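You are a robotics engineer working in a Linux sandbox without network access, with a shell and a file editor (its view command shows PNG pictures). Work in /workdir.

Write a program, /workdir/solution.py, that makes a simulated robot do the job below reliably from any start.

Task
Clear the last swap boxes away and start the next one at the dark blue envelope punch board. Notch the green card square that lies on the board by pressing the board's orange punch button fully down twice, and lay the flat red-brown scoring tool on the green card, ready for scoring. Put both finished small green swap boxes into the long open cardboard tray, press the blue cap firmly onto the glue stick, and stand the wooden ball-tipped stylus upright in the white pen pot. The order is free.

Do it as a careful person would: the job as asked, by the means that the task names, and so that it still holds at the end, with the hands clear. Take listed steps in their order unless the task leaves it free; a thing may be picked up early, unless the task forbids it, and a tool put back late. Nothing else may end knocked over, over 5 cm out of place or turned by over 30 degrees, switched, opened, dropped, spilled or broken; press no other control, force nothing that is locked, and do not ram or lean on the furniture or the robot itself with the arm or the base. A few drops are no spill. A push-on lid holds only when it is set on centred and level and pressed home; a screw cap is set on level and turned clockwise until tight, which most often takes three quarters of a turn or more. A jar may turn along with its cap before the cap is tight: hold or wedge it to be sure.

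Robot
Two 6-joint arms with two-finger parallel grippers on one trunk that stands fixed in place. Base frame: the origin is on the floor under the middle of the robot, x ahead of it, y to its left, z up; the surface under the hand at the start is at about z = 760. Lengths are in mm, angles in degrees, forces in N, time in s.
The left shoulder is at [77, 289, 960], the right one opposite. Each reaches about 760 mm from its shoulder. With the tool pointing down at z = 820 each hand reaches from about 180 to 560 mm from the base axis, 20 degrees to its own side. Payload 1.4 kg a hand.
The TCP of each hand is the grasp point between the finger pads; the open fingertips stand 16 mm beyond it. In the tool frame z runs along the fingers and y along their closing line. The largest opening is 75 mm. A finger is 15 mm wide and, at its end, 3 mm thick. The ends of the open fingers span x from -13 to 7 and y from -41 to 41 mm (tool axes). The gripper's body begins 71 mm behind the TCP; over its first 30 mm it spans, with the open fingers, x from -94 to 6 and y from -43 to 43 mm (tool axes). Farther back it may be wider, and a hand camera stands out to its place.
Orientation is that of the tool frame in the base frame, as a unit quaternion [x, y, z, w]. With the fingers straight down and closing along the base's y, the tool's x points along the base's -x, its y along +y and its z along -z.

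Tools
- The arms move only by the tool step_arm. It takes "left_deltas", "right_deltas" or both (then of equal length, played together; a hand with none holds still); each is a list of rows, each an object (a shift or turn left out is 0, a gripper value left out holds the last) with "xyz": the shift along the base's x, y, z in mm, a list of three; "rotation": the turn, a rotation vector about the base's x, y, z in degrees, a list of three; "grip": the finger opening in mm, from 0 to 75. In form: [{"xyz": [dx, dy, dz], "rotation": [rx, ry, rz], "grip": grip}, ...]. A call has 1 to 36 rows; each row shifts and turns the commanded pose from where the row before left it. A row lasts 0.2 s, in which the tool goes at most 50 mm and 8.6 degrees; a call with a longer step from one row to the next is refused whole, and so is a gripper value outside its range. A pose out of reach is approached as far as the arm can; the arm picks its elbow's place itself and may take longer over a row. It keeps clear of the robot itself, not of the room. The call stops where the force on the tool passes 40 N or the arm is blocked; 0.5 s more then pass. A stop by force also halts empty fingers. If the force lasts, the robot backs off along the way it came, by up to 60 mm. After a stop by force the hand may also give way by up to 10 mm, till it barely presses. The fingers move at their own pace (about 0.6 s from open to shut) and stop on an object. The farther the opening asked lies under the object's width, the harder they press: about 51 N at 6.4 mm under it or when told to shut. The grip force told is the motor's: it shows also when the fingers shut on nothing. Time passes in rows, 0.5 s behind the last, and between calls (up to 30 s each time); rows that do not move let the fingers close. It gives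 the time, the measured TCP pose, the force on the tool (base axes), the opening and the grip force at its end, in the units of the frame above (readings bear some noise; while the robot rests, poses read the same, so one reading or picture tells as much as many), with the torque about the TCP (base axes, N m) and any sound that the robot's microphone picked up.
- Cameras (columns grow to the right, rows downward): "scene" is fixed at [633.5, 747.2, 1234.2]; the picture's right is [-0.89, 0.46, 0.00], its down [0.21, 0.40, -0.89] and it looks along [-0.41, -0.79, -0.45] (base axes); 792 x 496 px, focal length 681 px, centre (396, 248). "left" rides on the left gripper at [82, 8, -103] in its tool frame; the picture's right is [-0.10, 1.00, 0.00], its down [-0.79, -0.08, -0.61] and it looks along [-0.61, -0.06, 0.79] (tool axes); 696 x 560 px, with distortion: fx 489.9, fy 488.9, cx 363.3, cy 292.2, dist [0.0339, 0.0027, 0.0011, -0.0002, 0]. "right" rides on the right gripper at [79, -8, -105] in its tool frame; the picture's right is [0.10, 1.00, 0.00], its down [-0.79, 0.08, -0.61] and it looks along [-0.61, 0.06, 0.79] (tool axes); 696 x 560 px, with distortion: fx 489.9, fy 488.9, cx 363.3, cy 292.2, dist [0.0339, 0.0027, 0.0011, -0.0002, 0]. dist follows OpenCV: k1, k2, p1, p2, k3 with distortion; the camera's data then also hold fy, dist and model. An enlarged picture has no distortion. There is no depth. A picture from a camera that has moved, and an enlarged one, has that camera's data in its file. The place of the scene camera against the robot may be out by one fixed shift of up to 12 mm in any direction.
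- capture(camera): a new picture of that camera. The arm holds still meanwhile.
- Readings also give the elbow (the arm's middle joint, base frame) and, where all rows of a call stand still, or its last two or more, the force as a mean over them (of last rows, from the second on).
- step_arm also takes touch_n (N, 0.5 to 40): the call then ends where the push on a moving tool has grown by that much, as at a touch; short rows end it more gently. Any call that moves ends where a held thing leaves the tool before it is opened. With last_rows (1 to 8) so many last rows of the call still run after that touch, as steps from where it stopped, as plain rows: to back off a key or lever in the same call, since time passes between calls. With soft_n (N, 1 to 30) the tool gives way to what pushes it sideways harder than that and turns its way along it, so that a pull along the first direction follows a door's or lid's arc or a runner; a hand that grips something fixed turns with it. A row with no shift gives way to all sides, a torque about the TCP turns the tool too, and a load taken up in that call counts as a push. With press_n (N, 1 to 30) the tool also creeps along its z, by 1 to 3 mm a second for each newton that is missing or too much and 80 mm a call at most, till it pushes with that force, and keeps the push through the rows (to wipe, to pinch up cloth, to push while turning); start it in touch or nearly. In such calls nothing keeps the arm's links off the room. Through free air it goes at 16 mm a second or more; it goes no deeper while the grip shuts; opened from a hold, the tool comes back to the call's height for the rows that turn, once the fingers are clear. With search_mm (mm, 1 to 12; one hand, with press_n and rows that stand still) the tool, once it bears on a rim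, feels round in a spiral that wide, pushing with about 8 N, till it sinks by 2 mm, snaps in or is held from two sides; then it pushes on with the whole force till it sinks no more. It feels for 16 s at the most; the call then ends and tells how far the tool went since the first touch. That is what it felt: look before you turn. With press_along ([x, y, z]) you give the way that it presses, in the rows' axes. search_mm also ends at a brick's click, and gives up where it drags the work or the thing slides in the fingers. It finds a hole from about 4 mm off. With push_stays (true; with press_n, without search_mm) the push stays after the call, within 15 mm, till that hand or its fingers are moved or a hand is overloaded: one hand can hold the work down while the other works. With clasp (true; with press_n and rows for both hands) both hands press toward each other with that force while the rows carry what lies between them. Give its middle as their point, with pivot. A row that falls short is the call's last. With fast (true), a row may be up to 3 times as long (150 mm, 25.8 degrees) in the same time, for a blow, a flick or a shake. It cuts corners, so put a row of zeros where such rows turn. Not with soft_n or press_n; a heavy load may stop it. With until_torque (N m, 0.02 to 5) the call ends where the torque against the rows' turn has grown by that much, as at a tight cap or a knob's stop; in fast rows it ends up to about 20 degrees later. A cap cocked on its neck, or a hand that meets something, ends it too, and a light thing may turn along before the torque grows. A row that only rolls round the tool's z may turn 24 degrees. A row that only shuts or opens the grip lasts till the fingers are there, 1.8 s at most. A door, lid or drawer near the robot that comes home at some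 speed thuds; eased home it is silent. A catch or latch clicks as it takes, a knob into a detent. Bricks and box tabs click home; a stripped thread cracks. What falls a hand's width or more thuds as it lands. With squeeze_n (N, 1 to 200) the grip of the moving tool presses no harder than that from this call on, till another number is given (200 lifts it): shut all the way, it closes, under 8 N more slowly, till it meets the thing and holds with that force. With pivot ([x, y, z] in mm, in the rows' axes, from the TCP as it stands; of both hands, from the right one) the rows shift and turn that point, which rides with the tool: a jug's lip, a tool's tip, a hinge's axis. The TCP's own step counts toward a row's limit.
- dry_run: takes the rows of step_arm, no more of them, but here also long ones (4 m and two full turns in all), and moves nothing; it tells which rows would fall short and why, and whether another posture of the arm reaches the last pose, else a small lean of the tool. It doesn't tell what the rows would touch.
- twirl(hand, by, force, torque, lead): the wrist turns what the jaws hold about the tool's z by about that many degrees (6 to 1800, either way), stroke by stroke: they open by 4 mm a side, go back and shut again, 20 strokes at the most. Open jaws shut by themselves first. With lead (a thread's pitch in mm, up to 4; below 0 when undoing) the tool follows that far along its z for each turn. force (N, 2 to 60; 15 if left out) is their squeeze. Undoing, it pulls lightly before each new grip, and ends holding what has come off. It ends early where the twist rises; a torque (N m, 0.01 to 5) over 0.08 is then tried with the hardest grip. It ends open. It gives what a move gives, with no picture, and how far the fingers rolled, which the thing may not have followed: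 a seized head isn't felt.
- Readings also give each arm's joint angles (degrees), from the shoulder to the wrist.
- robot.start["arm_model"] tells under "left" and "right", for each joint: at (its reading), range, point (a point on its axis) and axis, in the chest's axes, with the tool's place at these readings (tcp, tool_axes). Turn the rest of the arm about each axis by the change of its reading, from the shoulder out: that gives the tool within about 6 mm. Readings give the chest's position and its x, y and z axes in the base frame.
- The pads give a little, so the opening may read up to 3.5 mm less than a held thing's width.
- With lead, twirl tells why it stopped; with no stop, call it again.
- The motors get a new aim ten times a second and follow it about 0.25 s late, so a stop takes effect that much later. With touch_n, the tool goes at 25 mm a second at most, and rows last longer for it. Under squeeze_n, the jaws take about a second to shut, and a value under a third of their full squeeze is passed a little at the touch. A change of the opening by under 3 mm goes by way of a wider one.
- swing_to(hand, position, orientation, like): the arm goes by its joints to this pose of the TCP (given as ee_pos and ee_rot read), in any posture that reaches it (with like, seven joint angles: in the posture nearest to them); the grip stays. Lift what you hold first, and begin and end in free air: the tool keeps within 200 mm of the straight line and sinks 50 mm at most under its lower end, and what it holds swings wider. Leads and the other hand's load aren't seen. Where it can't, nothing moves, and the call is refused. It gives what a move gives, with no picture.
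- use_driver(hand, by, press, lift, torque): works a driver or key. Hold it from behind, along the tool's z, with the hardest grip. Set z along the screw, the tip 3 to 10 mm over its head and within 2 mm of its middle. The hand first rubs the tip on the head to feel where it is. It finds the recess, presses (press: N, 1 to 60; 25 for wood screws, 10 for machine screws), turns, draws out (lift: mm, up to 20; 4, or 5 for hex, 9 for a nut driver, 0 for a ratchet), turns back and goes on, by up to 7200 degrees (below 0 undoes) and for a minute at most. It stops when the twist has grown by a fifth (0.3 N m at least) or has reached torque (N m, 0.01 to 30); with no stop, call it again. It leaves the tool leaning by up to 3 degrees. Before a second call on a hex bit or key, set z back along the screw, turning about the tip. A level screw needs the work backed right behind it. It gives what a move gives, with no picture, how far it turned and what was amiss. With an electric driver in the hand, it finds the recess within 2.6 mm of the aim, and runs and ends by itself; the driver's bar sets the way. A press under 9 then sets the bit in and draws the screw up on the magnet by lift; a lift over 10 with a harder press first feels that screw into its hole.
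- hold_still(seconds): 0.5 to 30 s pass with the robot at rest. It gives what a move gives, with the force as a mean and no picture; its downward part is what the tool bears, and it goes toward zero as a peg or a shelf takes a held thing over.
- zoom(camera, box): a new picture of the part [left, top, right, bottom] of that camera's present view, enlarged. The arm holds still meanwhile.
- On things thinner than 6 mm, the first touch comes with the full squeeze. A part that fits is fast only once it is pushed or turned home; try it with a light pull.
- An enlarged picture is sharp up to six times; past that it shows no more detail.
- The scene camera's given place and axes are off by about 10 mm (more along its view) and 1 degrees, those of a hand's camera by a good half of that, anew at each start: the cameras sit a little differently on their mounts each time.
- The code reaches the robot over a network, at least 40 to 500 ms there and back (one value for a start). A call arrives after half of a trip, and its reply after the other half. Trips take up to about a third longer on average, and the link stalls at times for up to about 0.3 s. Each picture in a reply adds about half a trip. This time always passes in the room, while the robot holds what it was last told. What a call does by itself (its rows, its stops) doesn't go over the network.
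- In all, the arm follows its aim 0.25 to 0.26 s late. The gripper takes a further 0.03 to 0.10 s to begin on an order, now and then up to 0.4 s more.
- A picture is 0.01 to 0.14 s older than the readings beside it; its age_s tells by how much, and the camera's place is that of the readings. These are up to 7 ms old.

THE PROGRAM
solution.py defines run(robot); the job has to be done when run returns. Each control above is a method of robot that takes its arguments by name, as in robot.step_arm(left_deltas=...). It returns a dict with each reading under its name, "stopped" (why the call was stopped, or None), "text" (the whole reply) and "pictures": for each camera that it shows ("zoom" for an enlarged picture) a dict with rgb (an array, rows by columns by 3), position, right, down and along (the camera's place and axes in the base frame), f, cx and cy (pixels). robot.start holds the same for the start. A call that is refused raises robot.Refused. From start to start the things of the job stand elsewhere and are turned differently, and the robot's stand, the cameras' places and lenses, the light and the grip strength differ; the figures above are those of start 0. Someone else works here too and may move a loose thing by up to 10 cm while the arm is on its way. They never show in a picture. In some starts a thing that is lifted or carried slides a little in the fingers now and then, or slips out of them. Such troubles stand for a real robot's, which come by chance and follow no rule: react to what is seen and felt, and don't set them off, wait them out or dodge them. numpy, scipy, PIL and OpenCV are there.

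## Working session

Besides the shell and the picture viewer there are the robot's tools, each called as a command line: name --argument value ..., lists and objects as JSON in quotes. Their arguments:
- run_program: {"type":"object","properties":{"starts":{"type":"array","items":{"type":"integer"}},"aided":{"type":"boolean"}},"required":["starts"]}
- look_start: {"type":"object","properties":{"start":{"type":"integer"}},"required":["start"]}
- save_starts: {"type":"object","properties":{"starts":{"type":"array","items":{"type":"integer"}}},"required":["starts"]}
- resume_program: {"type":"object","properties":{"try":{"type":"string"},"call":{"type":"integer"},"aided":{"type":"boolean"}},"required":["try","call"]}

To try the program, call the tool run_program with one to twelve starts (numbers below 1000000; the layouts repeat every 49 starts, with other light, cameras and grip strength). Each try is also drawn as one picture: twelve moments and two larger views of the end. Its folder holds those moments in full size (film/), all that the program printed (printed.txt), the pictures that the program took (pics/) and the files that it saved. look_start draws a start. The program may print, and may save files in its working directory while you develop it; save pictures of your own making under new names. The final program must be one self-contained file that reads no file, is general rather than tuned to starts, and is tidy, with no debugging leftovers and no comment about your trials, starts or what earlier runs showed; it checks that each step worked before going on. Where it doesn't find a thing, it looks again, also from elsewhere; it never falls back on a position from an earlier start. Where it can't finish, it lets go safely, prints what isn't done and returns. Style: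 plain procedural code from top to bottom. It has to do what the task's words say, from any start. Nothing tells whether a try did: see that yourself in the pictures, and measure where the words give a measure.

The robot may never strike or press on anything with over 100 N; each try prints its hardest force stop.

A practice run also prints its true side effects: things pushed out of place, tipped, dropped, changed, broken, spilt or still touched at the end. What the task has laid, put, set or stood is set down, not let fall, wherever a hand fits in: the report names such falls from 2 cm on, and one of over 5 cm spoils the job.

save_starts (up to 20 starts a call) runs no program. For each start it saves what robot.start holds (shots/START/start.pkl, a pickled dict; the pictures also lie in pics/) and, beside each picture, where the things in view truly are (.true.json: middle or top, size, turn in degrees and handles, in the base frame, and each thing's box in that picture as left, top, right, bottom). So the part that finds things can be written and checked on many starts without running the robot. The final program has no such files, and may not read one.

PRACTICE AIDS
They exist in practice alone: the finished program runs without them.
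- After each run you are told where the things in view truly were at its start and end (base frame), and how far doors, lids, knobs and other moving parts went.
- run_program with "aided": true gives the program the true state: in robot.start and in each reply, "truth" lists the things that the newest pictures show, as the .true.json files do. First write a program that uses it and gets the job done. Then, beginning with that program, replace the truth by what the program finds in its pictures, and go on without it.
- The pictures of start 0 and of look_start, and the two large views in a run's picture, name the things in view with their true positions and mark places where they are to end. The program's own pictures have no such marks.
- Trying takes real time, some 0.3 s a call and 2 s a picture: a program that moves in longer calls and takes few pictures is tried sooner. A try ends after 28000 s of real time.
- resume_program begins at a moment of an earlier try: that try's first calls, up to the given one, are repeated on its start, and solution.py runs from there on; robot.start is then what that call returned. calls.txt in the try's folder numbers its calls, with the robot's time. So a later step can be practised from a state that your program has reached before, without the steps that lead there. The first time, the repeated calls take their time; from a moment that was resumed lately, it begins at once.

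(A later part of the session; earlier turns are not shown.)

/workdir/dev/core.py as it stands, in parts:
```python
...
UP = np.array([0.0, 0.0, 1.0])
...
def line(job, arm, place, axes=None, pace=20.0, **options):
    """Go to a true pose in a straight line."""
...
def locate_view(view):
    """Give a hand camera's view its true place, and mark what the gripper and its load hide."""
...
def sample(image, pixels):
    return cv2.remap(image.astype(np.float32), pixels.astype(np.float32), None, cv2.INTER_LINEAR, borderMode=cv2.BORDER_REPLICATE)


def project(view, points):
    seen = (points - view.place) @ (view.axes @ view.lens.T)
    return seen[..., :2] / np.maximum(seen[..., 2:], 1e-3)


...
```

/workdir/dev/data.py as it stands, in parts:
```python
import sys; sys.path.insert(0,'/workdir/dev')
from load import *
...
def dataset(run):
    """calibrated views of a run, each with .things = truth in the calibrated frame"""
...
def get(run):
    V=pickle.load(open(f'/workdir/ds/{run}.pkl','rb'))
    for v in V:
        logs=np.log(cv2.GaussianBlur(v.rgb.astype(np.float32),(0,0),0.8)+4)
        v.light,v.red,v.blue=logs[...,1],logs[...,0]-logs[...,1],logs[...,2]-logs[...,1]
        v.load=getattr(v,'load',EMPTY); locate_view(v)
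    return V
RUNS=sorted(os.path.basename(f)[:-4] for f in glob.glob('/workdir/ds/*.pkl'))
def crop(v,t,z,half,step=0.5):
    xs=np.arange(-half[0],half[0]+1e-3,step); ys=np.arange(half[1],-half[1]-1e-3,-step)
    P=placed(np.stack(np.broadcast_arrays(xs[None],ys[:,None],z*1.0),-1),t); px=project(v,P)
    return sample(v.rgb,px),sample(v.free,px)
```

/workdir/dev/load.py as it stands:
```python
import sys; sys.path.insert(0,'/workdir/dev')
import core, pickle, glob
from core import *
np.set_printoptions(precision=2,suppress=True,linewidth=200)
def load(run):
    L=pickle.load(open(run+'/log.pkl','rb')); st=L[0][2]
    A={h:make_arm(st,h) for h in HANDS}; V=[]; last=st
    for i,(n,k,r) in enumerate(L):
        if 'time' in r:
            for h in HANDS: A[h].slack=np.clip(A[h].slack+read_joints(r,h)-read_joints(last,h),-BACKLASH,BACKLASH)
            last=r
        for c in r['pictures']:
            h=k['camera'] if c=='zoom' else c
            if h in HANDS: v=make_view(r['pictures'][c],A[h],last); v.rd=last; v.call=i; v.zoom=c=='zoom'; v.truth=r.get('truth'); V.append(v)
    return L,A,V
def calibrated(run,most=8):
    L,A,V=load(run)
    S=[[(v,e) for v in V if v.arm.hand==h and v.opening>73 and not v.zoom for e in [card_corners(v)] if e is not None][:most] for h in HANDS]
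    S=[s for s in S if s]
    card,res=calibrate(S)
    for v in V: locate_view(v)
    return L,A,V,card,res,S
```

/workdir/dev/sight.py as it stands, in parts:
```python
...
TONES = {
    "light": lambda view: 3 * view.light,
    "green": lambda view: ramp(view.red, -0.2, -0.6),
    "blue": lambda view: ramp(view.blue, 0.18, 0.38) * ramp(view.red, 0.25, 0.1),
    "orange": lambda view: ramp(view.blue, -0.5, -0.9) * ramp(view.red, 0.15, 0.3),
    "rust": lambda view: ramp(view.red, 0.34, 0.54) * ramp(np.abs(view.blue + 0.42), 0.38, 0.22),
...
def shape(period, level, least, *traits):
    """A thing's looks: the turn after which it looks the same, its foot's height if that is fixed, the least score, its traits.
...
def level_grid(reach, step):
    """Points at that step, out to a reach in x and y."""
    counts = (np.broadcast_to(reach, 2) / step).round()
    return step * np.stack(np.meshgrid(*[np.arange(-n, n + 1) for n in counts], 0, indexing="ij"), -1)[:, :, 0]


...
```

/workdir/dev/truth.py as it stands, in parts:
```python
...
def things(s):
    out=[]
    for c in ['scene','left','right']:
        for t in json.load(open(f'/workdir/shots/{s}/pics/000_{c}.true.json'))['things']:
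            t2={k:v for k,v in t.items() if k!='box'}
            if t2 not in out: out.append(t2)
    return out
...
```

run_program --starts '[31,3,14,1]'

```text
start 31: the program ran to its end; ended at 2965 s after 1073 calls; force stops 1, the hardest at 40 N; side effects: stylus was dropped, not set down; picture: runs/032_start31/film.png
truly, at the start (base frame, mm): orange punch button middle [349.0, 50.0, 787.0], slid to -0.0 (shut 0.0, open 8.0); swap box middle [499.0, 215.0, 773.0], turned -90.0 degrees; cardboard tray top [301.0, 312.0, 764.0], turned -36.0 degrees; swap box middle [499.0, 125.0, 773.0], turned -90.0 degrees; glue stick middle [499.0, 15.0, 804.0], turned -90.0 degrees; scoring tool middle [221.0, -225.0, 763.0], turned 45.0 degrees; card square middle [285.0, 50.0, 768.0]; ball stylus middle [333.0, -321.0, 764.0], turned -155.0 degrees; pen pot top [390.0, -145.0, 764.0], turned -90.0 degrees; pen pot middle [390.0, -145.0, 809.0], turned -90.0 degrees; envelope punch board middle [291.0, 49.0, 771.0], turned -90.0 degrees; cardboard tray middle [301.0, 312.0, 774.0], turned -36.0 degrees; glue stick cap middle [500.0, -70.0, 778.0], turned -90.0 degrees; circle punch lever middle [497.0, -276.0, 802.0], turned to -0.0 degrees (shut 0.0, open 7.0); circle punch middle [503.0, -275.0, 775.0], turned -86.0 degrees; card square middle [504.0, 386.0, 763.0]
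truly, at the end (base frame, mm): swap box middle [265.0, 338.0, 773.0], turned -86.0 degrees; cardboard tray top [301.0, 312.0, 764.0], turned -36.0 degrees; swap box middle [343.0, 291.0, 773.0], turned -95.0 degrees; glue stick middle [499.0, 15.0, 804.0], turned -90.0 degrees; pen pot top [390.0, -145.0, 764.0], turned -90.0 degrees; cardboard tray middle [301.0, 312.0, 774.0], turned -36.0 degrees; kitchen scale tare button middle [468.0, 629.0, 779.0], slid to -0.0 (shut 0.0, open 2.0); flower embosser lever middle [513.0, -501.0, 808.0], turned to -0.0 degrees (shut 0.0, open 7.0); heart punch lever middle [504.0, -385.0, 803.0], turned to -0.0 degrees (shut 0.0, open 7.0); flower embosser middle [513.0, -501.0, 775.0], turned -88.0 degrees; card square middle [504.0, 386.0, 763.0]; heart punch middle [508.0, -385.0, 775.0], turned -95.0 degrees; circle punch lever middle [497.0, -276.0, 802.0], turned to -0.0 degrees (shut 0.0, open 7.0)
truly, parts that move: orange punch button slides from 0 (shut) to 8 (open) mm: -0 at the start, -0 to 8 on the way, -0 at the end; circle punch lever turns from 0 (shut) to 7 (open) degrees: -0 at the start, -0 to -0 on the way, -0 at the end; heart punch lever turns from 0 (shut) to 7 (open) degrees: -0 at the start, -0 to -0 on the way, -0 at the end; flower embosser lever turns from 0 (shut) to 7 (open) degrees: -0 at the start, -0 to -0 on the way, -0 at the end; kitchen scale tare button slides from 0 (shut) to 2 (open) mm: -0 at the start, -0 to -0 on the way, -0 at the end; green ink pad lid turns from 0 (shut) to 180 (open) degrees: -0 at the start, -0 to -0 on the way, -0 at the end; red ink pad lid turns from 0 (shut) to 180 (open) degrees: -0 at the start, -0 to -0 on the way, -0 at the end
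swing: there is no free way for the hand
swing: there is no free way for the hand
cal [284.4  51.3  -0.7 104.3] 2.125381131251851 [5, 7]
cal [284.4  51.3  -0.7 104.3] 2.125381131251851 [5, 7]
move thing: the fingers missed the stylus
move thing: the stylus cannot be found
move thing: the stylus cannot be found
move thing: the stylus cannot be found
move thing: the stylus cannot be found
move thing: the stylus cannot be found
move thing: the stylus cannot be found
move thing: the stylus cannot be found
move thing: the stylus cannot be found
move thing: the stylus cannot be found
move thing: the stylus cannot be found
move thing: the stylus cannot be found
Not done: the stylus is not in the pen pot

start 3: the program ran to its end; ended at 898 s after 446 calls; force stops 1, the hardest at 40 N; side effects: none; picture: runs/032_start3/film.png
truly, at the start (base frame, mm): orange punch button middle [399.0, 50.0, 787.0], slid to -0.0 (shut 0.0, open 8.0); swap box middle [549.0, 215.0, 773.0], turned -90.0 degrees; cardboard tray top [354.0, 415.0, 764.0], turned -91.0 degrees; swap box middle [549.0, 125.0, 773.0], turned -90.0 degrees; glue stick middle [549.0, 15.0, 804.0], turned -90.0 degrees; scoring tool middle [218.0, -155.0, 763.0], turned 96.0 degrees; card square middle [335.0, 50.0, 768.0]; ball stylus middle [323.0, -248.0, 764.0], turned 175.0 degrees; pen pot top [416.0, -164.0, 764.0], turned 112.0 degrees; envelope punch board middle [341.0, 49.0, 771.0], turned -90.0 degrees; pen pot middle [416.0, -164.0, 809.0], turned 112.0 degrees; cardboard tray middle [354.0, 415.0, 774.0], turned -91.0 degrees; card square middle [554.0, 386.0, 763.0]; glue stick cap middle [550.0, -70.0, 778.0], turned -90.0 degrees; craft mat middle [631.0, 365.0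, 761.0], turned -86.0 degrees; grid paper pad middle [649.0, 35.0, 762.0], turned -86.0 degrees
truly, at the end (base frame, mm): orange punch button middle [400.0, 50.0, 787.0], slid to -0.0 (shut 0.0, open 8.0); swap box middle [355.0, 460.0, 773.0], turned -51.0 degrees; cardboard tray top [355.0, 415.0, 764.0], turned -91.0 degrees; swap box middle [348.0, 372.0, 773.0], turned -40.0 degrees; glue stick middle [551.0, 16.0, 804.0], turned -90.0 degrees; scoring tool middle [329.0, 49.0, 771.0], turned 121.0 degrees; card square middle [335.0, 50.0, 768.0]; ball stylus middle [440.0, -156.0, 817.0], turned -164.0 degrees; pen pot top [417.0, -164.0, 764.0], turned 112.0 degrees; cardboard tray middle [355.0, 415.0, 774.0], turned -91.0 degrees; kitchen scale tare button middle [518.0, 629.0, 779.0], slid to -0.0 (shut 0.0, open 2.0); flower embosser lever middle [563.0, -501.0, 808.0], turned to -0.0 degrees (shut 0.0, open 7.0); chipboard tag middle [525.0, -630.0, 761.0], turned -87.0 degrees; heart punch lever middle [554.0, -385.0, 803.0], turned to -0.0 degrees (shut 0.0, open 7.0); flower embosser middle [563.0, -501.0, 775.0], turned -88.0 degrees
truly, parts that move: orange punch button slides from 0 (shut) to 8 (open) mm: -0 at the start, -0 to 8 on the way, -0 at the end; flower embosser lever turns from 0 (shut) to 7 (open) degrees: -0 at the start, -0 to -0 on the way, -0 at the end; circle punch lever turns from 0 (shut) to 7 (open) degrees: -0 at the start, -0 to -0 on the way, -0 at the end; heart punch lever turns from 0 (shut) to 7 (open) degrees: -0 at the start, -0 to -0 on the way, -0 at the end; kitchen scale tare button slides from 0 (shut) to 2 (open) mm: -0 at the start, -0 to -0 on the way, -0 at the end
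swing: there is no free way for the hand
swing: there is no free way for the hand
cal [335.7  50.3  -0.4 103.9] 1.2339239498779198 [7, 7]
cal [335.6  50.4  -0.3 103.9] 2.7187391027113845 [9, 8]
move thing: no hand has room for the stylus
move thing: no hand has room for the stylus
Not done: the stylus is not in the pen pot

start 14: the program ran to its end; ended at 690 s after 362 calls; force stops 1, the hardest at 40 N; side effects: none; picture: runs/032_start14/film.png
truly, at the start (base frame, mm): orange punch button middle [399.0, 0.0, 787.0], slid to -0.0 (shut 0.0, open 8.0); swap box middle [549.0, 165.0, 773.0], turned -90.0 degrees; cardboard tray top [344.0, 319.0, 764.0], turned -119.0 degrees; swap box middle [549.0, 75.0, 773.0], turned -90.0 degrees; glue stick middle [549.0, -35.0, 804.0], turned -90.0 degrees; scoring tool middle [350.0, -222.0, 763.0], turned -117.0 degrees; card square middle [335.0, 0.0, 768.0]; ball stylus middle [401.0, -371.0, 764.0], turned -166.0 degrees; pen pot top [440.0, -195.0, 764.0], turned -90.0 degrees; pen pot middle [440.0, -195.0, 809.0], turned -90.0 degrees; envelope punch board middle [341.0, -1.0, 771.0], turned -90.0 degrees; cardboard tray middle [344.0, 319.0, 774.0], turned -119.0 degrees; glue stick cap middle [550.0, -120.0, 778.0], turned -90.0 degrees; circle punch lever middle [547.0, -326.0, 802.0], turned to -0.0 degrees (shut 0.0, open 7.0); circle punch middle [553.0, -325.0, 775.0], turned -86.0 degrees; card square middle [554.0, 336.0, 763.0]
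truly, at the end (base frame, mm): orange punch button middle [400.0, 0.0, 787.0], slid to -0.0 (shut 0.0, open 8.0); swap box middle [368.0, 360.0, 773.0], turned -80.0 degrees; cardboard tray top [346.0, 319.0, 764.0], turned -119.0 degrees; swap box middle [324.0, 282.0, 773.0], turned -70.0 degrees; glue stick middle [550.0, -35.0, 804.0], turned -90.0 degrees; scoring tool middle [329.0, 1.0, 771.0], turned -119.0 degrees; card square middle [335.0, 0.0, 768.0]; ball stylus middle [451.0, -217.0, 817.0], turned 118.0 degrees; pen pot top [440.0, -195.0, 764.0], turned -90.0 degrees; cardboard tray middle [346.0, 319.0, 774.0], turned -119.0 degrees; flower embosser lever middle [563.0, -551.0, 808.0], turned to -0.0 degrees (shut 0.0, open 7.0); heart punch lever middle [554.0, -435.0, 803.0], turned to -0.0 degrees (shut 0.0, open 7.0); heart punch middle [558.0, -435.0, 775.0], turned -95.0 degrees; flower embosser middle [563.0, -551.0, 775.0], turned -88.0 degrees; circle punch lever middle [547.0, -326.0, 802.0], turned to -0.0 degrees (shut 0.0, open 7.0)
truly, parts that move: orange punch button slides from 0 (shut) to 8 (open) mm: -0 at the start, -0 to 8 on the way, -0 at the end; circle punch lever turns from 0 (shut) to 7 (open) degrees: -0 at the start, -0 to -0 on the way, -0 at the end; heart punch lever turns from 0 (shut) to 7 (open) degrees: -0 at the start, -0 to -0 on the way, -0 at the end; flower embosser lever turns from 0 (shut) to 7 (open) degrees: -0 at the start, -0 to -0 on the way, -0 at the end; kitchen scale tare button slides from 0 (shut) to 2 (open) mm: -0 at the start, -0 to -0 on the way, -0 at the end; green ink pad lid turns from 0 (shut) to 180 (open) degrees: -0 at the start, -0 to -0 on the way, -0 at the end
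cal [332.6   5.2  -0.1 104.4] 0.6370197263597541 [8, 8]
cal [332.7   5.1  -0.1 104.4] 0.6411655831533435 [9, 8]
move thing: the fingers missed the first box

start 1: the program ran to its end; ended at 1028 s after 493 calls; force stops 0; side effects: stylus on the floor; picture: runs/032_start1/film.png
truly, at the start (base frame, mm): orange punch button middle [399.0, 50.0, 787.0], slid to -0.0 (shut 0.0, open 8.0); swap box middle [549.0, 215.0, 773.0], turned -90.0 degrees; cardboard tray top [339.0, 327.0, 764.0], turned 48.0 degrees; swap box middle [549.0, 125.0, 773.0], turned -90.0 degrees; glue stick middle [549.0, 15.0, 804.0], turned -90.0 degrees; scoring tool middle [321.0, -171.0, 763.0], turned -46.0 degrees; card square middle [335.0, 50.0, 768.0]; ball stylus middle [345.0, -312.0, 764.0], turned -28.0 degrees; pen pot top [440.0, -145.0, 764.0], turned -90.0 degrees; pen pot middle [440.0, -145.0, 809.0], turned -90.0 degrees; cardboard tray middle [339.0, 327.0, 774.0], turned 48.0 degrees; envelope punch board middle [341.0, 49.0, 771.0], turned -90.0 degrees; glue stick cap middle [550.0, -70.0, 778.0], turned -90.0 degrees; card square middle [554.0, 386.0, 763.0]; circle punch lever middle [547.0, -276.0, 802.0], turned to -0.0 degrees (shut 0.0, open 7.0); circle punch middle [553.0, -275.0, 775.0], turned -86.0 degrees
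truly, at the end (base frame, mm): orange punch button middle [400.0, 50.0, 787.0], slid to -0.0 (shut 0.0, open 8.0); swap box middle [371.0, 360.0, 773.0], turned -172.0 degrees; cardboard tray top [339.0, 327.0, 764.0], turned 48.0 degrees; swap box middle [311.0, 294.0, 773.0], turned -53.0 degrees; glue stick middle [549.0, 15.0, 804.0], turned -90.0 degrees; scoring tool middle [331.0, 52.0, 771.0], turned 60.0 degrees; card square middle [335.0, 50.0, 768.0]; pen pot top [440.0, -145.0, 764.0], turned -90.0 degrees; cardboard tray middle [339.0, 327.0, 774.0], turned 48.0 degrees; kitchen scale tare button middle [518.0, 629.0, 779.0], slid to -0.0 (shut 0.0, open 2.0); flower embosser lever middle [563.0, -501.0, 808.0], turned to -0.0 degrees (shut 0.0, open 7.0); chipboard tag middle [525.0, -630.0, 761.0], turned -87.0 degrees; heart punch lever middle [554.0, -385.0, 803.0], turned to -0.0 degrees (shut 0.0, open 7.0); flower embosser middle [563.0, -501.0, 775.0], turned -88.0 degrees; card square middle [554.0, 386.0, 763.0]
truly, parts that move: orange punch button slides from 0 (shut) to 8 (open) mm: -0 at the start, -0 to 8 on the way, -0 at the end; circle punch lever turns from 0 (shut) to 7 (open) degrees: -0 at the start, -0 to -0 on the way, -0 at the end; heart punch lever turns from 0 (shut) to 7 (open) degrees: -0 at the start, -0 to -0 on the way, -0 at the end; flower embosser lever turns from 0 (shut) to 7 (open) degrees: -0 at the start, -0 to -0 on the way, -0 at the end; kitchen scale tare button slides from 0 (shut) to 2 (open) mm: -0 at the start, -0 to -0 on the way, -0 at the end; green ink pad lid turns from 0 (shut) to 180 (open) degrees: -0 at the start, -0 to -0 on the way, -0 at the end
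cal [333.7  49.8  -0.1 104.1] 0.9159797485957621 [8, 8]
cal [333.7  49.8  -0.1 104.1] 0.9159797485957621 [8, 8]
move thing: the fingers missed the second box
move thing: stopped in row 1 (left hand): the held thing left the tool; the commanded pose is now the measured one
move thing: no hand has room for the stylus
move thing: no hand has room for the stylus
move thing: no hand has room for the stylus
Not done: the stylus is not in the pen pot
```

```bash
cd /workdir
for s in 31 3 14 1; do echo "== $s"; grep -v "^      " runs/032_start$s/out.txt | grep "stylus\|TROUBLE\|pot\|down\|stopped" | awk '/stylus/{f=1} f||/TROUBLE|stopped/' | cut -c1-175 | head -22; done
```

```text
== 31
25 l TROUBLE swing [] there is no free way for the hand [223.4 219.9 897.3] F [ 1.1 -0.4  2.4] o 75.1 
25 l TROUBLE swing [] there is no free way for the hand [223.4 219.9 897.3] F [ 1.1 -0.4  2.4] o 75.1 
207 l press 41 [346.5  52.1 807.6] F [-10.1   8.2  53.7] o 0.2 stopped in row 4 (left hand): the force on the tool passed its limit a heard: click
419 r sighted stylus [ 332.  -318.5  760. ] [ 0.5 -2.   0. ] -1 0.85 [ 328.3 -317.2  835.4] F [-0.1  1.1  1.5] o 22.7 
434 r at stylus 2.639530799821955 [ 329.7 -319.1  774.3] F [-4.2  0.2  7.2] o 22.5 
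437 r shut stylus [  2.   -0.   16.7 180.    0.    0.    0.   23.   -0. ] [ 329.5 -319.1  775.2] F [-1.4  0.4  2. ] o 8.4 
455 r down 0.264350560127923 [265.8 -40.2 786.6] F [-2.7 -4.1  0.7] o 8.4 
461 r sighted stylus [264.7 -37.8 768. ] [-3.   1.  -3.4] -1 0.91 [ 238.1  -84.6 1002.1] F [ 1.2  0.8 -2.1] o 74.8 
484 l sighted stylus [266.2 -39.3 768. ] [ 1.5 -1.5  0. ] 0 0.93 [241.7 -59.4 843.8] F [-1.4  3.2  0.8] o 22.9 
498 l at stylus 3.472013266824206 [242.7 -58.1 783.2] F [-0.2 -1.7  4.5] o 22.9 
502 l shut stylus [ 30.   -0.   16.7 180.    0.    0.    0.   23.   -3. ] [243.1 -58.1 783.4] F [-0.9  1.5  2. ] o 6.4 
520 l down 0.23188443436595207 [252.1 160.8 786.8] F [1.2 1.1 2.1] o 6.4 
526 l sighted stylus [272.6 140.8 768. ] [-2.  -0.5 -3.4] -3 0.91 [ 237.6  175.8 1002.4] F [ 0.2 -0.3 -2. ] o 74.9 
539 l sighted stylus [274.1 139.8 768. ] [ 1.5 -1.   0. ] 0 0.92 [251.  160.4 844.7] F [-2.5  1.4  0.7] o 24.9 
553 l at stylus 4.1208516471795065 [252.1 160.4 783.8] F [-1.1 -0.3  6.1] o 23.0 
556 l shut stylus [ 30.   -0.   16.7 180.    0.    0.    0.   23.   -3. ] [252.7 160.4 784. ] F [-0.6 -0.1  0.6] o 6.5 
572 l down 1.2312240804093335 [247.4 132.6 788.4] F [-0.6 -0.7  1.4] o 6.5 
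579 l sighted stylus [273.7 142.5 768. ] [-1.5  0.  -4.4] -0 0.92 [ 237.5  176.5 1002.7] F [ 0.5  0.6 -1.7] o 75.2 
588 l sighted stylus NO [347.8 166.5 849.3] F [-1.8 -1.1 -0.2] o 22.7 
593 l sighted stylus [273.7 142.5 768. ] [0. 0. 0.] 0 0.93 [237.  176.9 998.6] F [ 2.5 -1.2  1.5] o 75.0 
613 l at stylus 1.4309544738819113 [316.  157.2 785.5] F [-0.1  0.   2.1] o 22.6 
616 l shut stylus [-44.8   0.   21.1 180.  -30.    0.    0.   23.   -0. ] [316.8 156.7 785.7] F [-2.5  0.4  2. ] o 0.0  heard: thud
== 3
21 l TROUBLE swing [] there is no free way for the hand [255.  211.3 899.3] F [ 1.4 -1.5  1.2] o 74.9 
59 r TROUBLE swing [] there is no free way for the hand [161.2 -68.7 916.8] F [1.8 2.3 1. ] o 74.9 
184 l press 41 [394.5  50.7 808.1] F [-10.    5.4  47. ] o 0.4 stopped in row 4 (left hand): the force on the tool passed its limit a heard: click
420 r sighted stylus NO [ 385.  -263.4  839.4] F [-0.2  0.1  1.6] o 23.3 
423 r sighted stylus [ 326.  -248.5  760. ] [1. 0. 0.] 0 0.78 [ 273.3 -266.1  990.7] F [3.1 0.6 1.4] o 74.5 
438 r at stylus 5.014120784562579 [ 366.8 -253.7  781. ] F [-2.8 -0.6  3.7] o 23.4 
445 r shut stylus [-42.5   1.4  21.  180.  -18.    7.    0.   23.   -0. ] [ 368.8 -254.5  779.9] F [ 0.2 -0.1  2.1] o 5.5 
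450 r sighted pot [ 419.5 -163.5  760. ] [2. 0. 0.] 0 0.34 [ 348.1 -192.6 1032.7] F [4.4 0.4 1.6] o 5.5 
460 r down 3.1238559248745332 [ 430.4 -158.5  864.9] F [-0.4  1.7  3.2] o 5.5 
467 r sighted stylus [ 419.5 -163.5  760. ] [0. 0. 0.] 0 0.34 [ 371.8 -186.   989.9] F [-3.8  0.  -1.7] o 74.7 
514 l down -0.6555168842587591 [332.2  46.9 788. ] F [-1.1  0.3  1.6] o 16.7 
662 r TROUBLE move_thing ['stylus'] no hand has room for the stylus [ 370.  -422.9  989.1] F [3.1 0.6 0. ] o 74.7 
825 l TROUBLE move_thing ['stylus'] no hand has room for the stylus [381.4 355.4 988.8] F [ 0.   0.  -0.6] o 74.9 
== 14
187 l press 45 [391.8   6.9 809.2] F [-0.4  1.4  6.6] o 0.2 stopped in row 3 (left hand): the force on the tool passed its limit a heard: click
228 l TROUBLE move_thing ['first box'] the fingers missed the first box [547.  168.4 781.3] F [-2.2  0.2  0.8] o 0.0 
394 r sighted stylus [ 401.5 -367.   760. ] [ 1.  -0.5  0. ] -1 0.83 [ 393.  -367.4  839.4] F [0.3 1.1 1.8] o 23.1 
405 r at stylus 5.083492098447664 [ 398.7 -367.6  777.6] F [-0.9  0.9  5.8] o 23.0 
408 r shut stylus [  3.1  -0.   17.5 180.    6.    0.    0.   23.   -0.9] [ 399.5 -367.5  778. ] F [ 2.6 -0.5  1.1] o 7.9 
422 r down -0.4090504855399786 [314.7 -84.  788.9] F [ 0.2 -0.1  2.3] o 7.9 
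428 r sighted stylus [314.8 -81.4 768. ] [-1.5  1.5 -2.8] -1 0.91 [ 281.  -121.3 1001.7] F [-2.6 -1.8 -3.6] o 74.8 
442 r sighted stylus [315.8 -80.9 768. ] [1.  0.5 0. ] 0 0.91 [289.8 -99.4 843.9] F [-3.2 -2.4  1.7] o 24.6 
453 r at stylus 4.544704947799005 [290.8 -98.1 784.2] F [-1.2 -2.   5. ] o 22.6 
456 r shut stylus [ 30.   -0.   16.7 180.    0.    0.    0.   23.   -3. ] [291.3 -98.  784.5] F [0.8 1.  1.3] o 7.0 
469 r down -0.8073307602554678 [301.8  78.1 786.9] F [-2.1 -2.2  0.6] o 7.0 
475 r sighted stylus [325.7  98.5 768. ] [ 0.   2.5 -2.4] -2 0.89 [277.8  17.2 985.4] F [2.1 2.8 0.7] o 75.1 
489 l sighted stylus NO [376.9 133.7 848.4] F [-1.8  1.   0.7] o 23.9 
494 l sighted stylus [325.2  94.5 768. ] [-0.5 -4.   0. ] 2 0.93 [289.1 131.8 998.4] F [ 2.1 -1.  -0.5] o 75.3 
509 l at stylus 3.0615031709064624 [359.4 120.  786. ] F [-0.4 -1.2  4.6] o 24.2 
512 l shut stylus [-42.5   0.   19.9 180.  -18.    0.    0.   23.   -0. ] [359.3 120.1 786.4] F [0.4 0.1 1.9] o 6.1 
518 l sighted pot [ 438. -191.  760.] [-1. -1.  0.] 0 0.32 [356.  -79.4 995. ] F [ 0.7 -1.4 -0.5] o 6.1 
528 l down 0.2171845529642269 [ 443.8 -201.2  861.1] F [ 1.4 -1.3  2. ] o 6.1 
534 l sighted stylus NO [365.9 -92.  962.3] F [-7.   9.3 -4.1] o 75.1 
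537 l sighted stylus NO [ 286.6 -155.1  936. ] F [ 2.6 -5.4  1. ] o 75.1 
542 l sighted stylus NO [448.6 -36.1 938.4] F [-1.3  0.4 -0.6] o 75.1 
629 r down -0.027496938015019623 [319.  -14.7 789.7] F [-1.2  0.   1.6] o 14.1 
== 1
257 l TROUBLE move_thing ['second box'] the fingers missed the second box [543.2 127.1 785.6] F [-2.1  1.   1.1] o 0.0 
377 r sighted stylus [ 348.5 -316.   760. ] [ 0.  -0.5  0. ] 0 0.79 [ 347.1 -315.   836.2] F [0.7 0.4 1.3] o 23.1 
387 r at stylus 6.18515418416473 [ 346.6 -315.2  777.9] F [-2.3 -0.4  7.1] o 22.7 
389 r shut stylus [-2.   0.  16.7  0.   0.   0.   0.  23.  -0. ] [ 347.2 -315.3  778.3] F [ 0.6 -0.1  2. ] o 8.2 
404 r down 0.16886094449409939 [317.3 -39.8 789.6] F [0.1 0.2 2.2] o 8.2 
409 r sighted stylus [317.9 -37.9 768. ] [-0.5  1.  -3.4] -2 0.88 [ 287.1  -78.3 1002.7] F [ 0.   0.6 -3.5] o 75.0 
425 r sighted stylus [319.4 -37.4 768. ] [1.5 0.5 0. ] 1 0.90 [277.8 -66.  846.5] F [ 1.1 -1.4  0.7] o 22.8 
435 r at stylus 5.452221321269121 [283.8 -63.9 785.9] F [-0.9 -2.6  4.7] o 22.8 
438 r shut stylus [-44.1   0.   17.5   0.    6.    0.    0.   23.   -0.9] [284.4 -64.3 786.3] F [1.4 0.6 0.5] o 6.6 
451 r down -0.3110615342144456 [289.7 113.  789.6] F [-0.7 -1.9  1.1] o 6.5 
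456 r sighted stylus [324.7 145.5 768. ] [ 0.5  5.  -3. ] 1 0.90 [283.6  65.1 991.9] F [4.7 9.4 3.3] o 74.6 
470 l sighted stylus [320.2 140.  768. ] [-4.5 -5.5  0. ] -1 0.66 [377.4 186.1 849.8] F [-6.   1.3  0.8] o 22.8 
484 l at stylus 2.2179524938937902 [344.5 159.4 786.3] F [-2.4  1.   4.4] o 22.8 
486 l TROUBLE move_thing ['stylus'] stopped in row 1 (left hand): the held thing left the tool; the commanded pose is now the measured one [343.5 160.1 787.4] F [-1.4  0.3  1.
493 l sighted stylus NO [368.1 178.5 849.5] F [-5.  -0.2  0.8] o 23.0 
497 l sighted stylus NO [277.4 171.9 997.1] F [ 3.1 -0.7  0.8] o 74.9 
500 l sighted stylus NO [266.1 139.1 998.1] F [ 3.  -1.1  1.5] o 74.9 
505 l sighted stylus NO [327.9 189.5 997.5] F [-1.4  0.8 -0.3] o 74.9 
591 l TROUBLE move_thing ['stylus'] no hand has room for the stylus [379.8 356.2 989.2] F [5.3 0.4 2.1] o 74.9 
653 r down 0.11139970447027281 [327.   45.3 789.5] F [-0.8  0.4  1.7] o 16.6 
794 l TROUBLE move_thing ['stylus'] no hand has room for the stylus [382.1 356.9 989.1] F [5.7 1.4 1.8] o 74.9 
952 r TROUBLE move_thing ['stylus'] no hand has room for the stylus [ 370.1 -422.3  991.7] F [ 1.  -0.2  0.1] o 75.2 
```

```bash
cd /workdir && cat > /tmp/v.py <<'EOF'
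import sys; sys.path.insert(0,'/workdir/dev')
from data import *
def at(V,t): return min(V,key=lambda v:abs(v.rd['time']-t))
V=dataset('032_start14'); ims=[]
v=at(V,442); im,_=crop(v,SimpleNamespace(place=np.array([315.8,-80.9,768]),yaw=float(sys.argv[1])),4,(62,12),0.1); im=im.astype(np.uint8)
for x in range(-60,61,10): cv2.line(im,(620+10*x,0),(620+10*x,30),(255,255,255),1); cv2.putText(im,str(x),(605+10*x,50),0,.5,(255,255,255))
top=cv2.resize(im,(1251,241))
for t in (528-6,534,537,542): ims.append(at(V,t).rgb)
V=dataset('032_start3')
for t in (456,467): ims.append(at(V,t).rgb)
ims=[cv2.resize(i,None,fx=.6,fy=.6) for i in ims]
m=np.vstack([np.hstack(ims[k:k+3]) for k in (0,3)])
cv2.imwrite('/tmp/m.png',np.vstack([cv2.resize(top,(m.shape[1],241)),m])[...,::-1])
EOF
grep -A10 "survey" runs/032_start3/out.txt | grep "stylus\|pot"; grep -A10 "survey" runs/032_start1/out.txt | grep "stylus"; python /tmp/v.py 218
```

```text
      pot [ 417.5 -163.5  760. ] 0 0.50 
      stylus [ 325.  -248.5  760. ] 175 0.69 122 [364.2 389.3 987.5] F [4.6 0.6 2. ] o 74.9 
      pot [ 418.5 -163.   760. ] 0 0.48 
      pot [ 418.5 -163.5  760. ] 0 0.48 
      pot [ 418.5 -163.   760. ] 0 0.47 
      stylus [ 418.5 -163.   760. ] 0 0.47 95 [ 370.  -422.9  989.1] F [3.1 0.6 0. ] o 74.7 
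      pot [ 418.5 -163.   760. ] 0 0.48 
      pot [ 419. -163.  760.] 0 0.48 
      pot [ 419.  -162.5  760. ] 0 0.46 
      stylus [ 419.  -162.5  760. ] 0 0.46 99 [381.4 355.4 988.8] F [ 0.   0.  -0.6] o 74.9 
      pot [ 418.5 -163.   760. ] 0 0.48 
      stylus [ 348.5 -315.5  760. ] 332 0.68 110 [366.3 387.4 989.4] F [4.7 0.8 1.8] o 75.0 
      stylus [ 439.5 -145.5  760. ] 0 0.45 95 [379.8 356.2 989.2] F [5.3 0.4 2.1] o 74.9 
      stylus [ 439.5 -145.5  760. ] 0 0.47 94 [382.1 356.9 989.1] F [5.7 1.4 1.8] o 74.9 
      stylus [ 439.5 -145.5  760. ] 0 0.45 94 [ 370.1 -422.3  991.7] F [ 1.  -0.2  0.1] o 75.2 
```

View /tmp/m.png

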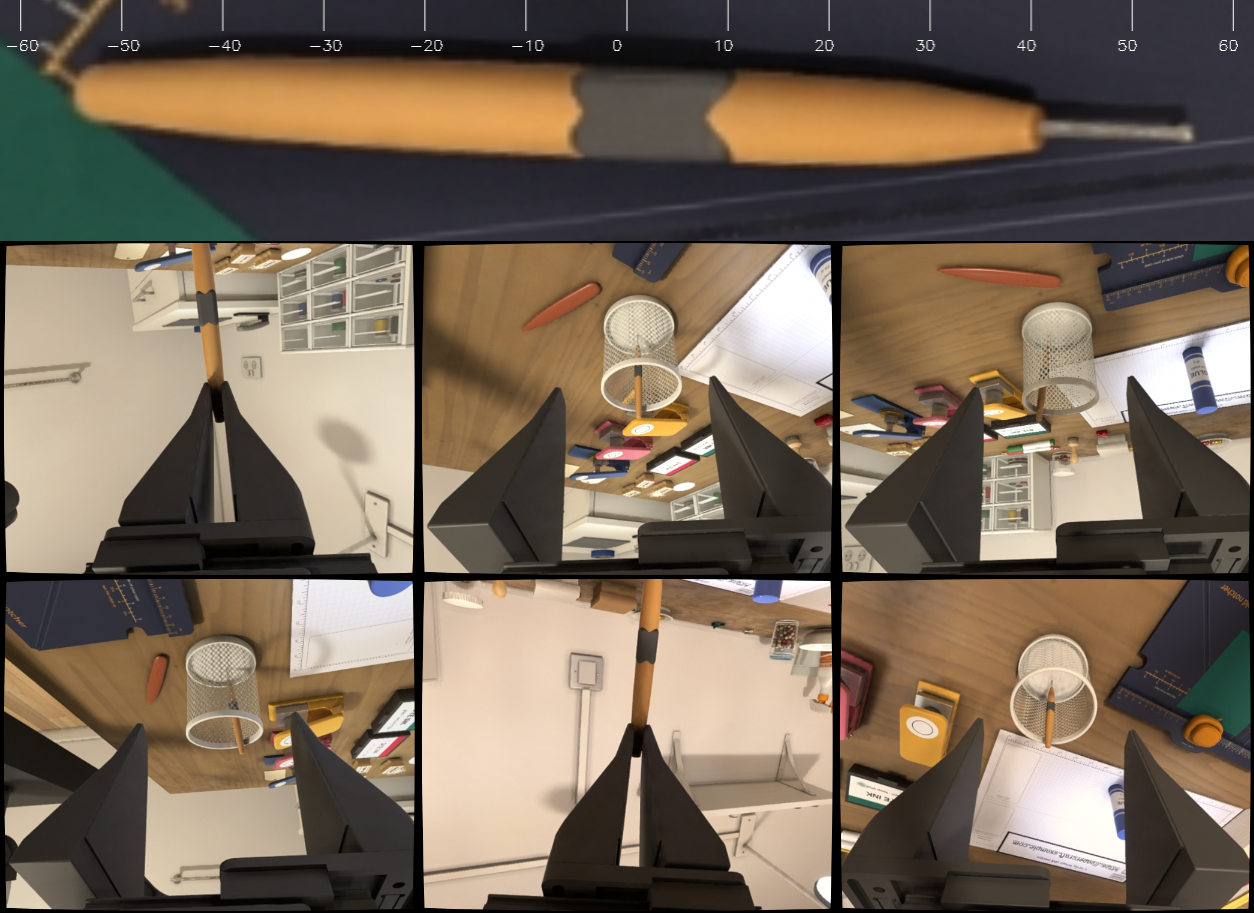

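```bash
cd /workdir && cat > dev/mkds.py <<'EOF'
import sys; sys.path.insert(0,'/workdir/dev')
from data import *
for run in sys.argv[1:]:
    V=dataset(run)[:110]
    for v in V: del v.light,v.red,v.blue,v.free; v.rd={k:x for k,x in v.rd.items() if k not in('pictures','arm_model')}
    pickle.dump(V,open(f'/workdir/ds2/{run}.pkl','wb'))
EOF
mkdir -p ds2 && python dev/mkds.py 032_start3 032_start14 032_start1 031_start34 && cat > /tmp/w.py <<'EOF'
import sys; sys.path.insert(0,'/workdir/dev')
from data import *
from sight import *
TONES['warm']=lambda v:v.red-v.blue
def test(v,pot):
    g=level_grid(36,1.0); inside=np.linalg.norm(g,axis=-1)<30; g=g+pot+98*UP
    if sample(v.free,project(v,g))[inside].min()<1: return None
    d=v.place-pot-98*UP; ang=np.degrees(np.arctan2(np.hypot(*d[:2]),d[2]))
    if ang>50 or np.linalg.norm(d)>450: return None
    w=sample(v.red-v.blue,project(v,g)); b=cv2.blur(w,(5,5))
    top=cv2.morphologyEx(cv2.blur(w,(3,3)),cv2.MORPH_TOPHAT,cv2.getStructuringElement(cv2.MORPH_ELLIPSE,(15,15)))
    return '%d:%.2f/%.2f'%(ang,np.percentile(b[inside],98)-np.median(b[inside]),np.percentile(top[inside],96))
def get2(run):
    V=pickle.load(open(f'/workdir/ds2/{run}.pkl','rb'))
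    for v in V:
        logs=np.log(cv2.GaussianBlur(v.rgb.astype(np.float32),(0,0),0.8)+4)
        v.light,v.red,v.blue=logs[...,1],logs[...,0]-logs[...,1],logs[...,2]-logs[...,1]; locate_view(v)
    return V
for run in RUNS[::2]:
    A=get(run); pot=pickle.load(open(f'/workdir/ds/job_{run}.pk','rb')).things['pot'].place
    print(run,'EMPTY',*filter(None,[test(v,pot) for v in A[18:28]]),'  IN',*filter(None,[test(v,pot) for v in A[-14:]]))
for run,pot,t in (('032_start3',(418.5,-163.5),462),('032_start14',(438,-191),530),('032_start1',(439.5,-145.5),9999),('031_start34',(362,-180),601)):
    A=get2(run); pot=np.r_[pot,760]
    print(run,'EMPTY',*filter(None,[test(v,pot) for v in A[18:] if v.rd['time']<t-20 and v.opening>70]),'\n      IN',*filter(None,[test(v,pot) for v in A if v.rd['time']>t and v.opening>70]))
EOF
python /tmp/w.py
```

```text
026_start1 EMPTY   IN 26:0.60/0.64
029_start27 EMPTY   IN 38:0.52/0.61
029_start31 EMPTY   IN
029_start38 EMPTY 25:0.08/0.05   IN 24:0.67/0.68 23:0.68/0.73
030_start14 EMPTY 37:0.11/0.07   IN 25:0.69/0.68 37:0.68/0.71
030_start27 EMPTY   IN 37:0.52/0.54
030_start34 EMPTY 43:0.05/0.05 22:0.13/0.06   IN 43:0.05/0.05 22:0.48/0.55
030_start9 EMPTY   IN
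032_start3 EMPTY 
      IN 29:0.57/0.59 22:0.59/0.58 41:0.62/0.56 23:0.59/0.57
032_start14 EMPTY 36:0.10/0.07 41:0.18/0.07 
      IN 36:0.70/0.65 37:0.69/0.64
032_start1 EMPTY 27:0.13/0.07 42:0.06/0.09 27:0.13/0.07 42:0.06/0.09 
      IN
031_start34 EMPTY 43:0.06/0.05 23:0.11/0.06 43:0.05/0.05 22:0.13/0.06 
      IN 43:0.62/0.57 23:0.61/0.67 43:0.61/0.52 23:0.61/0.67
```

```bash
cd /workdir; ls; wc -l dev/core.py dev/sight.py dev/steps.py; cat solution.py
```

```text
dev
ds
ds2
pics
runs
shots
solution.py
start0
view
  656 dev/core.py
  284 dev/sight.py
  459 dev/steps.py
 1399 total
import sys,pickle,traceback; sys.path.insert(0,'/workdir/dev')
import steps,numpy as np
from lib import Log
np.set_printoptions(precision=1,suppress=True,linewidth=200)
def run(robot):
    rb=Log(robot)
    try:
        job=steps.run(rb)
        pickle.dump((job.arms,np.zeros(3)),open('arms.pkl','wb'))
    except Exception:
        traceback.print_exc(file=sys.stdout)
    finally:
        rb.save()
```

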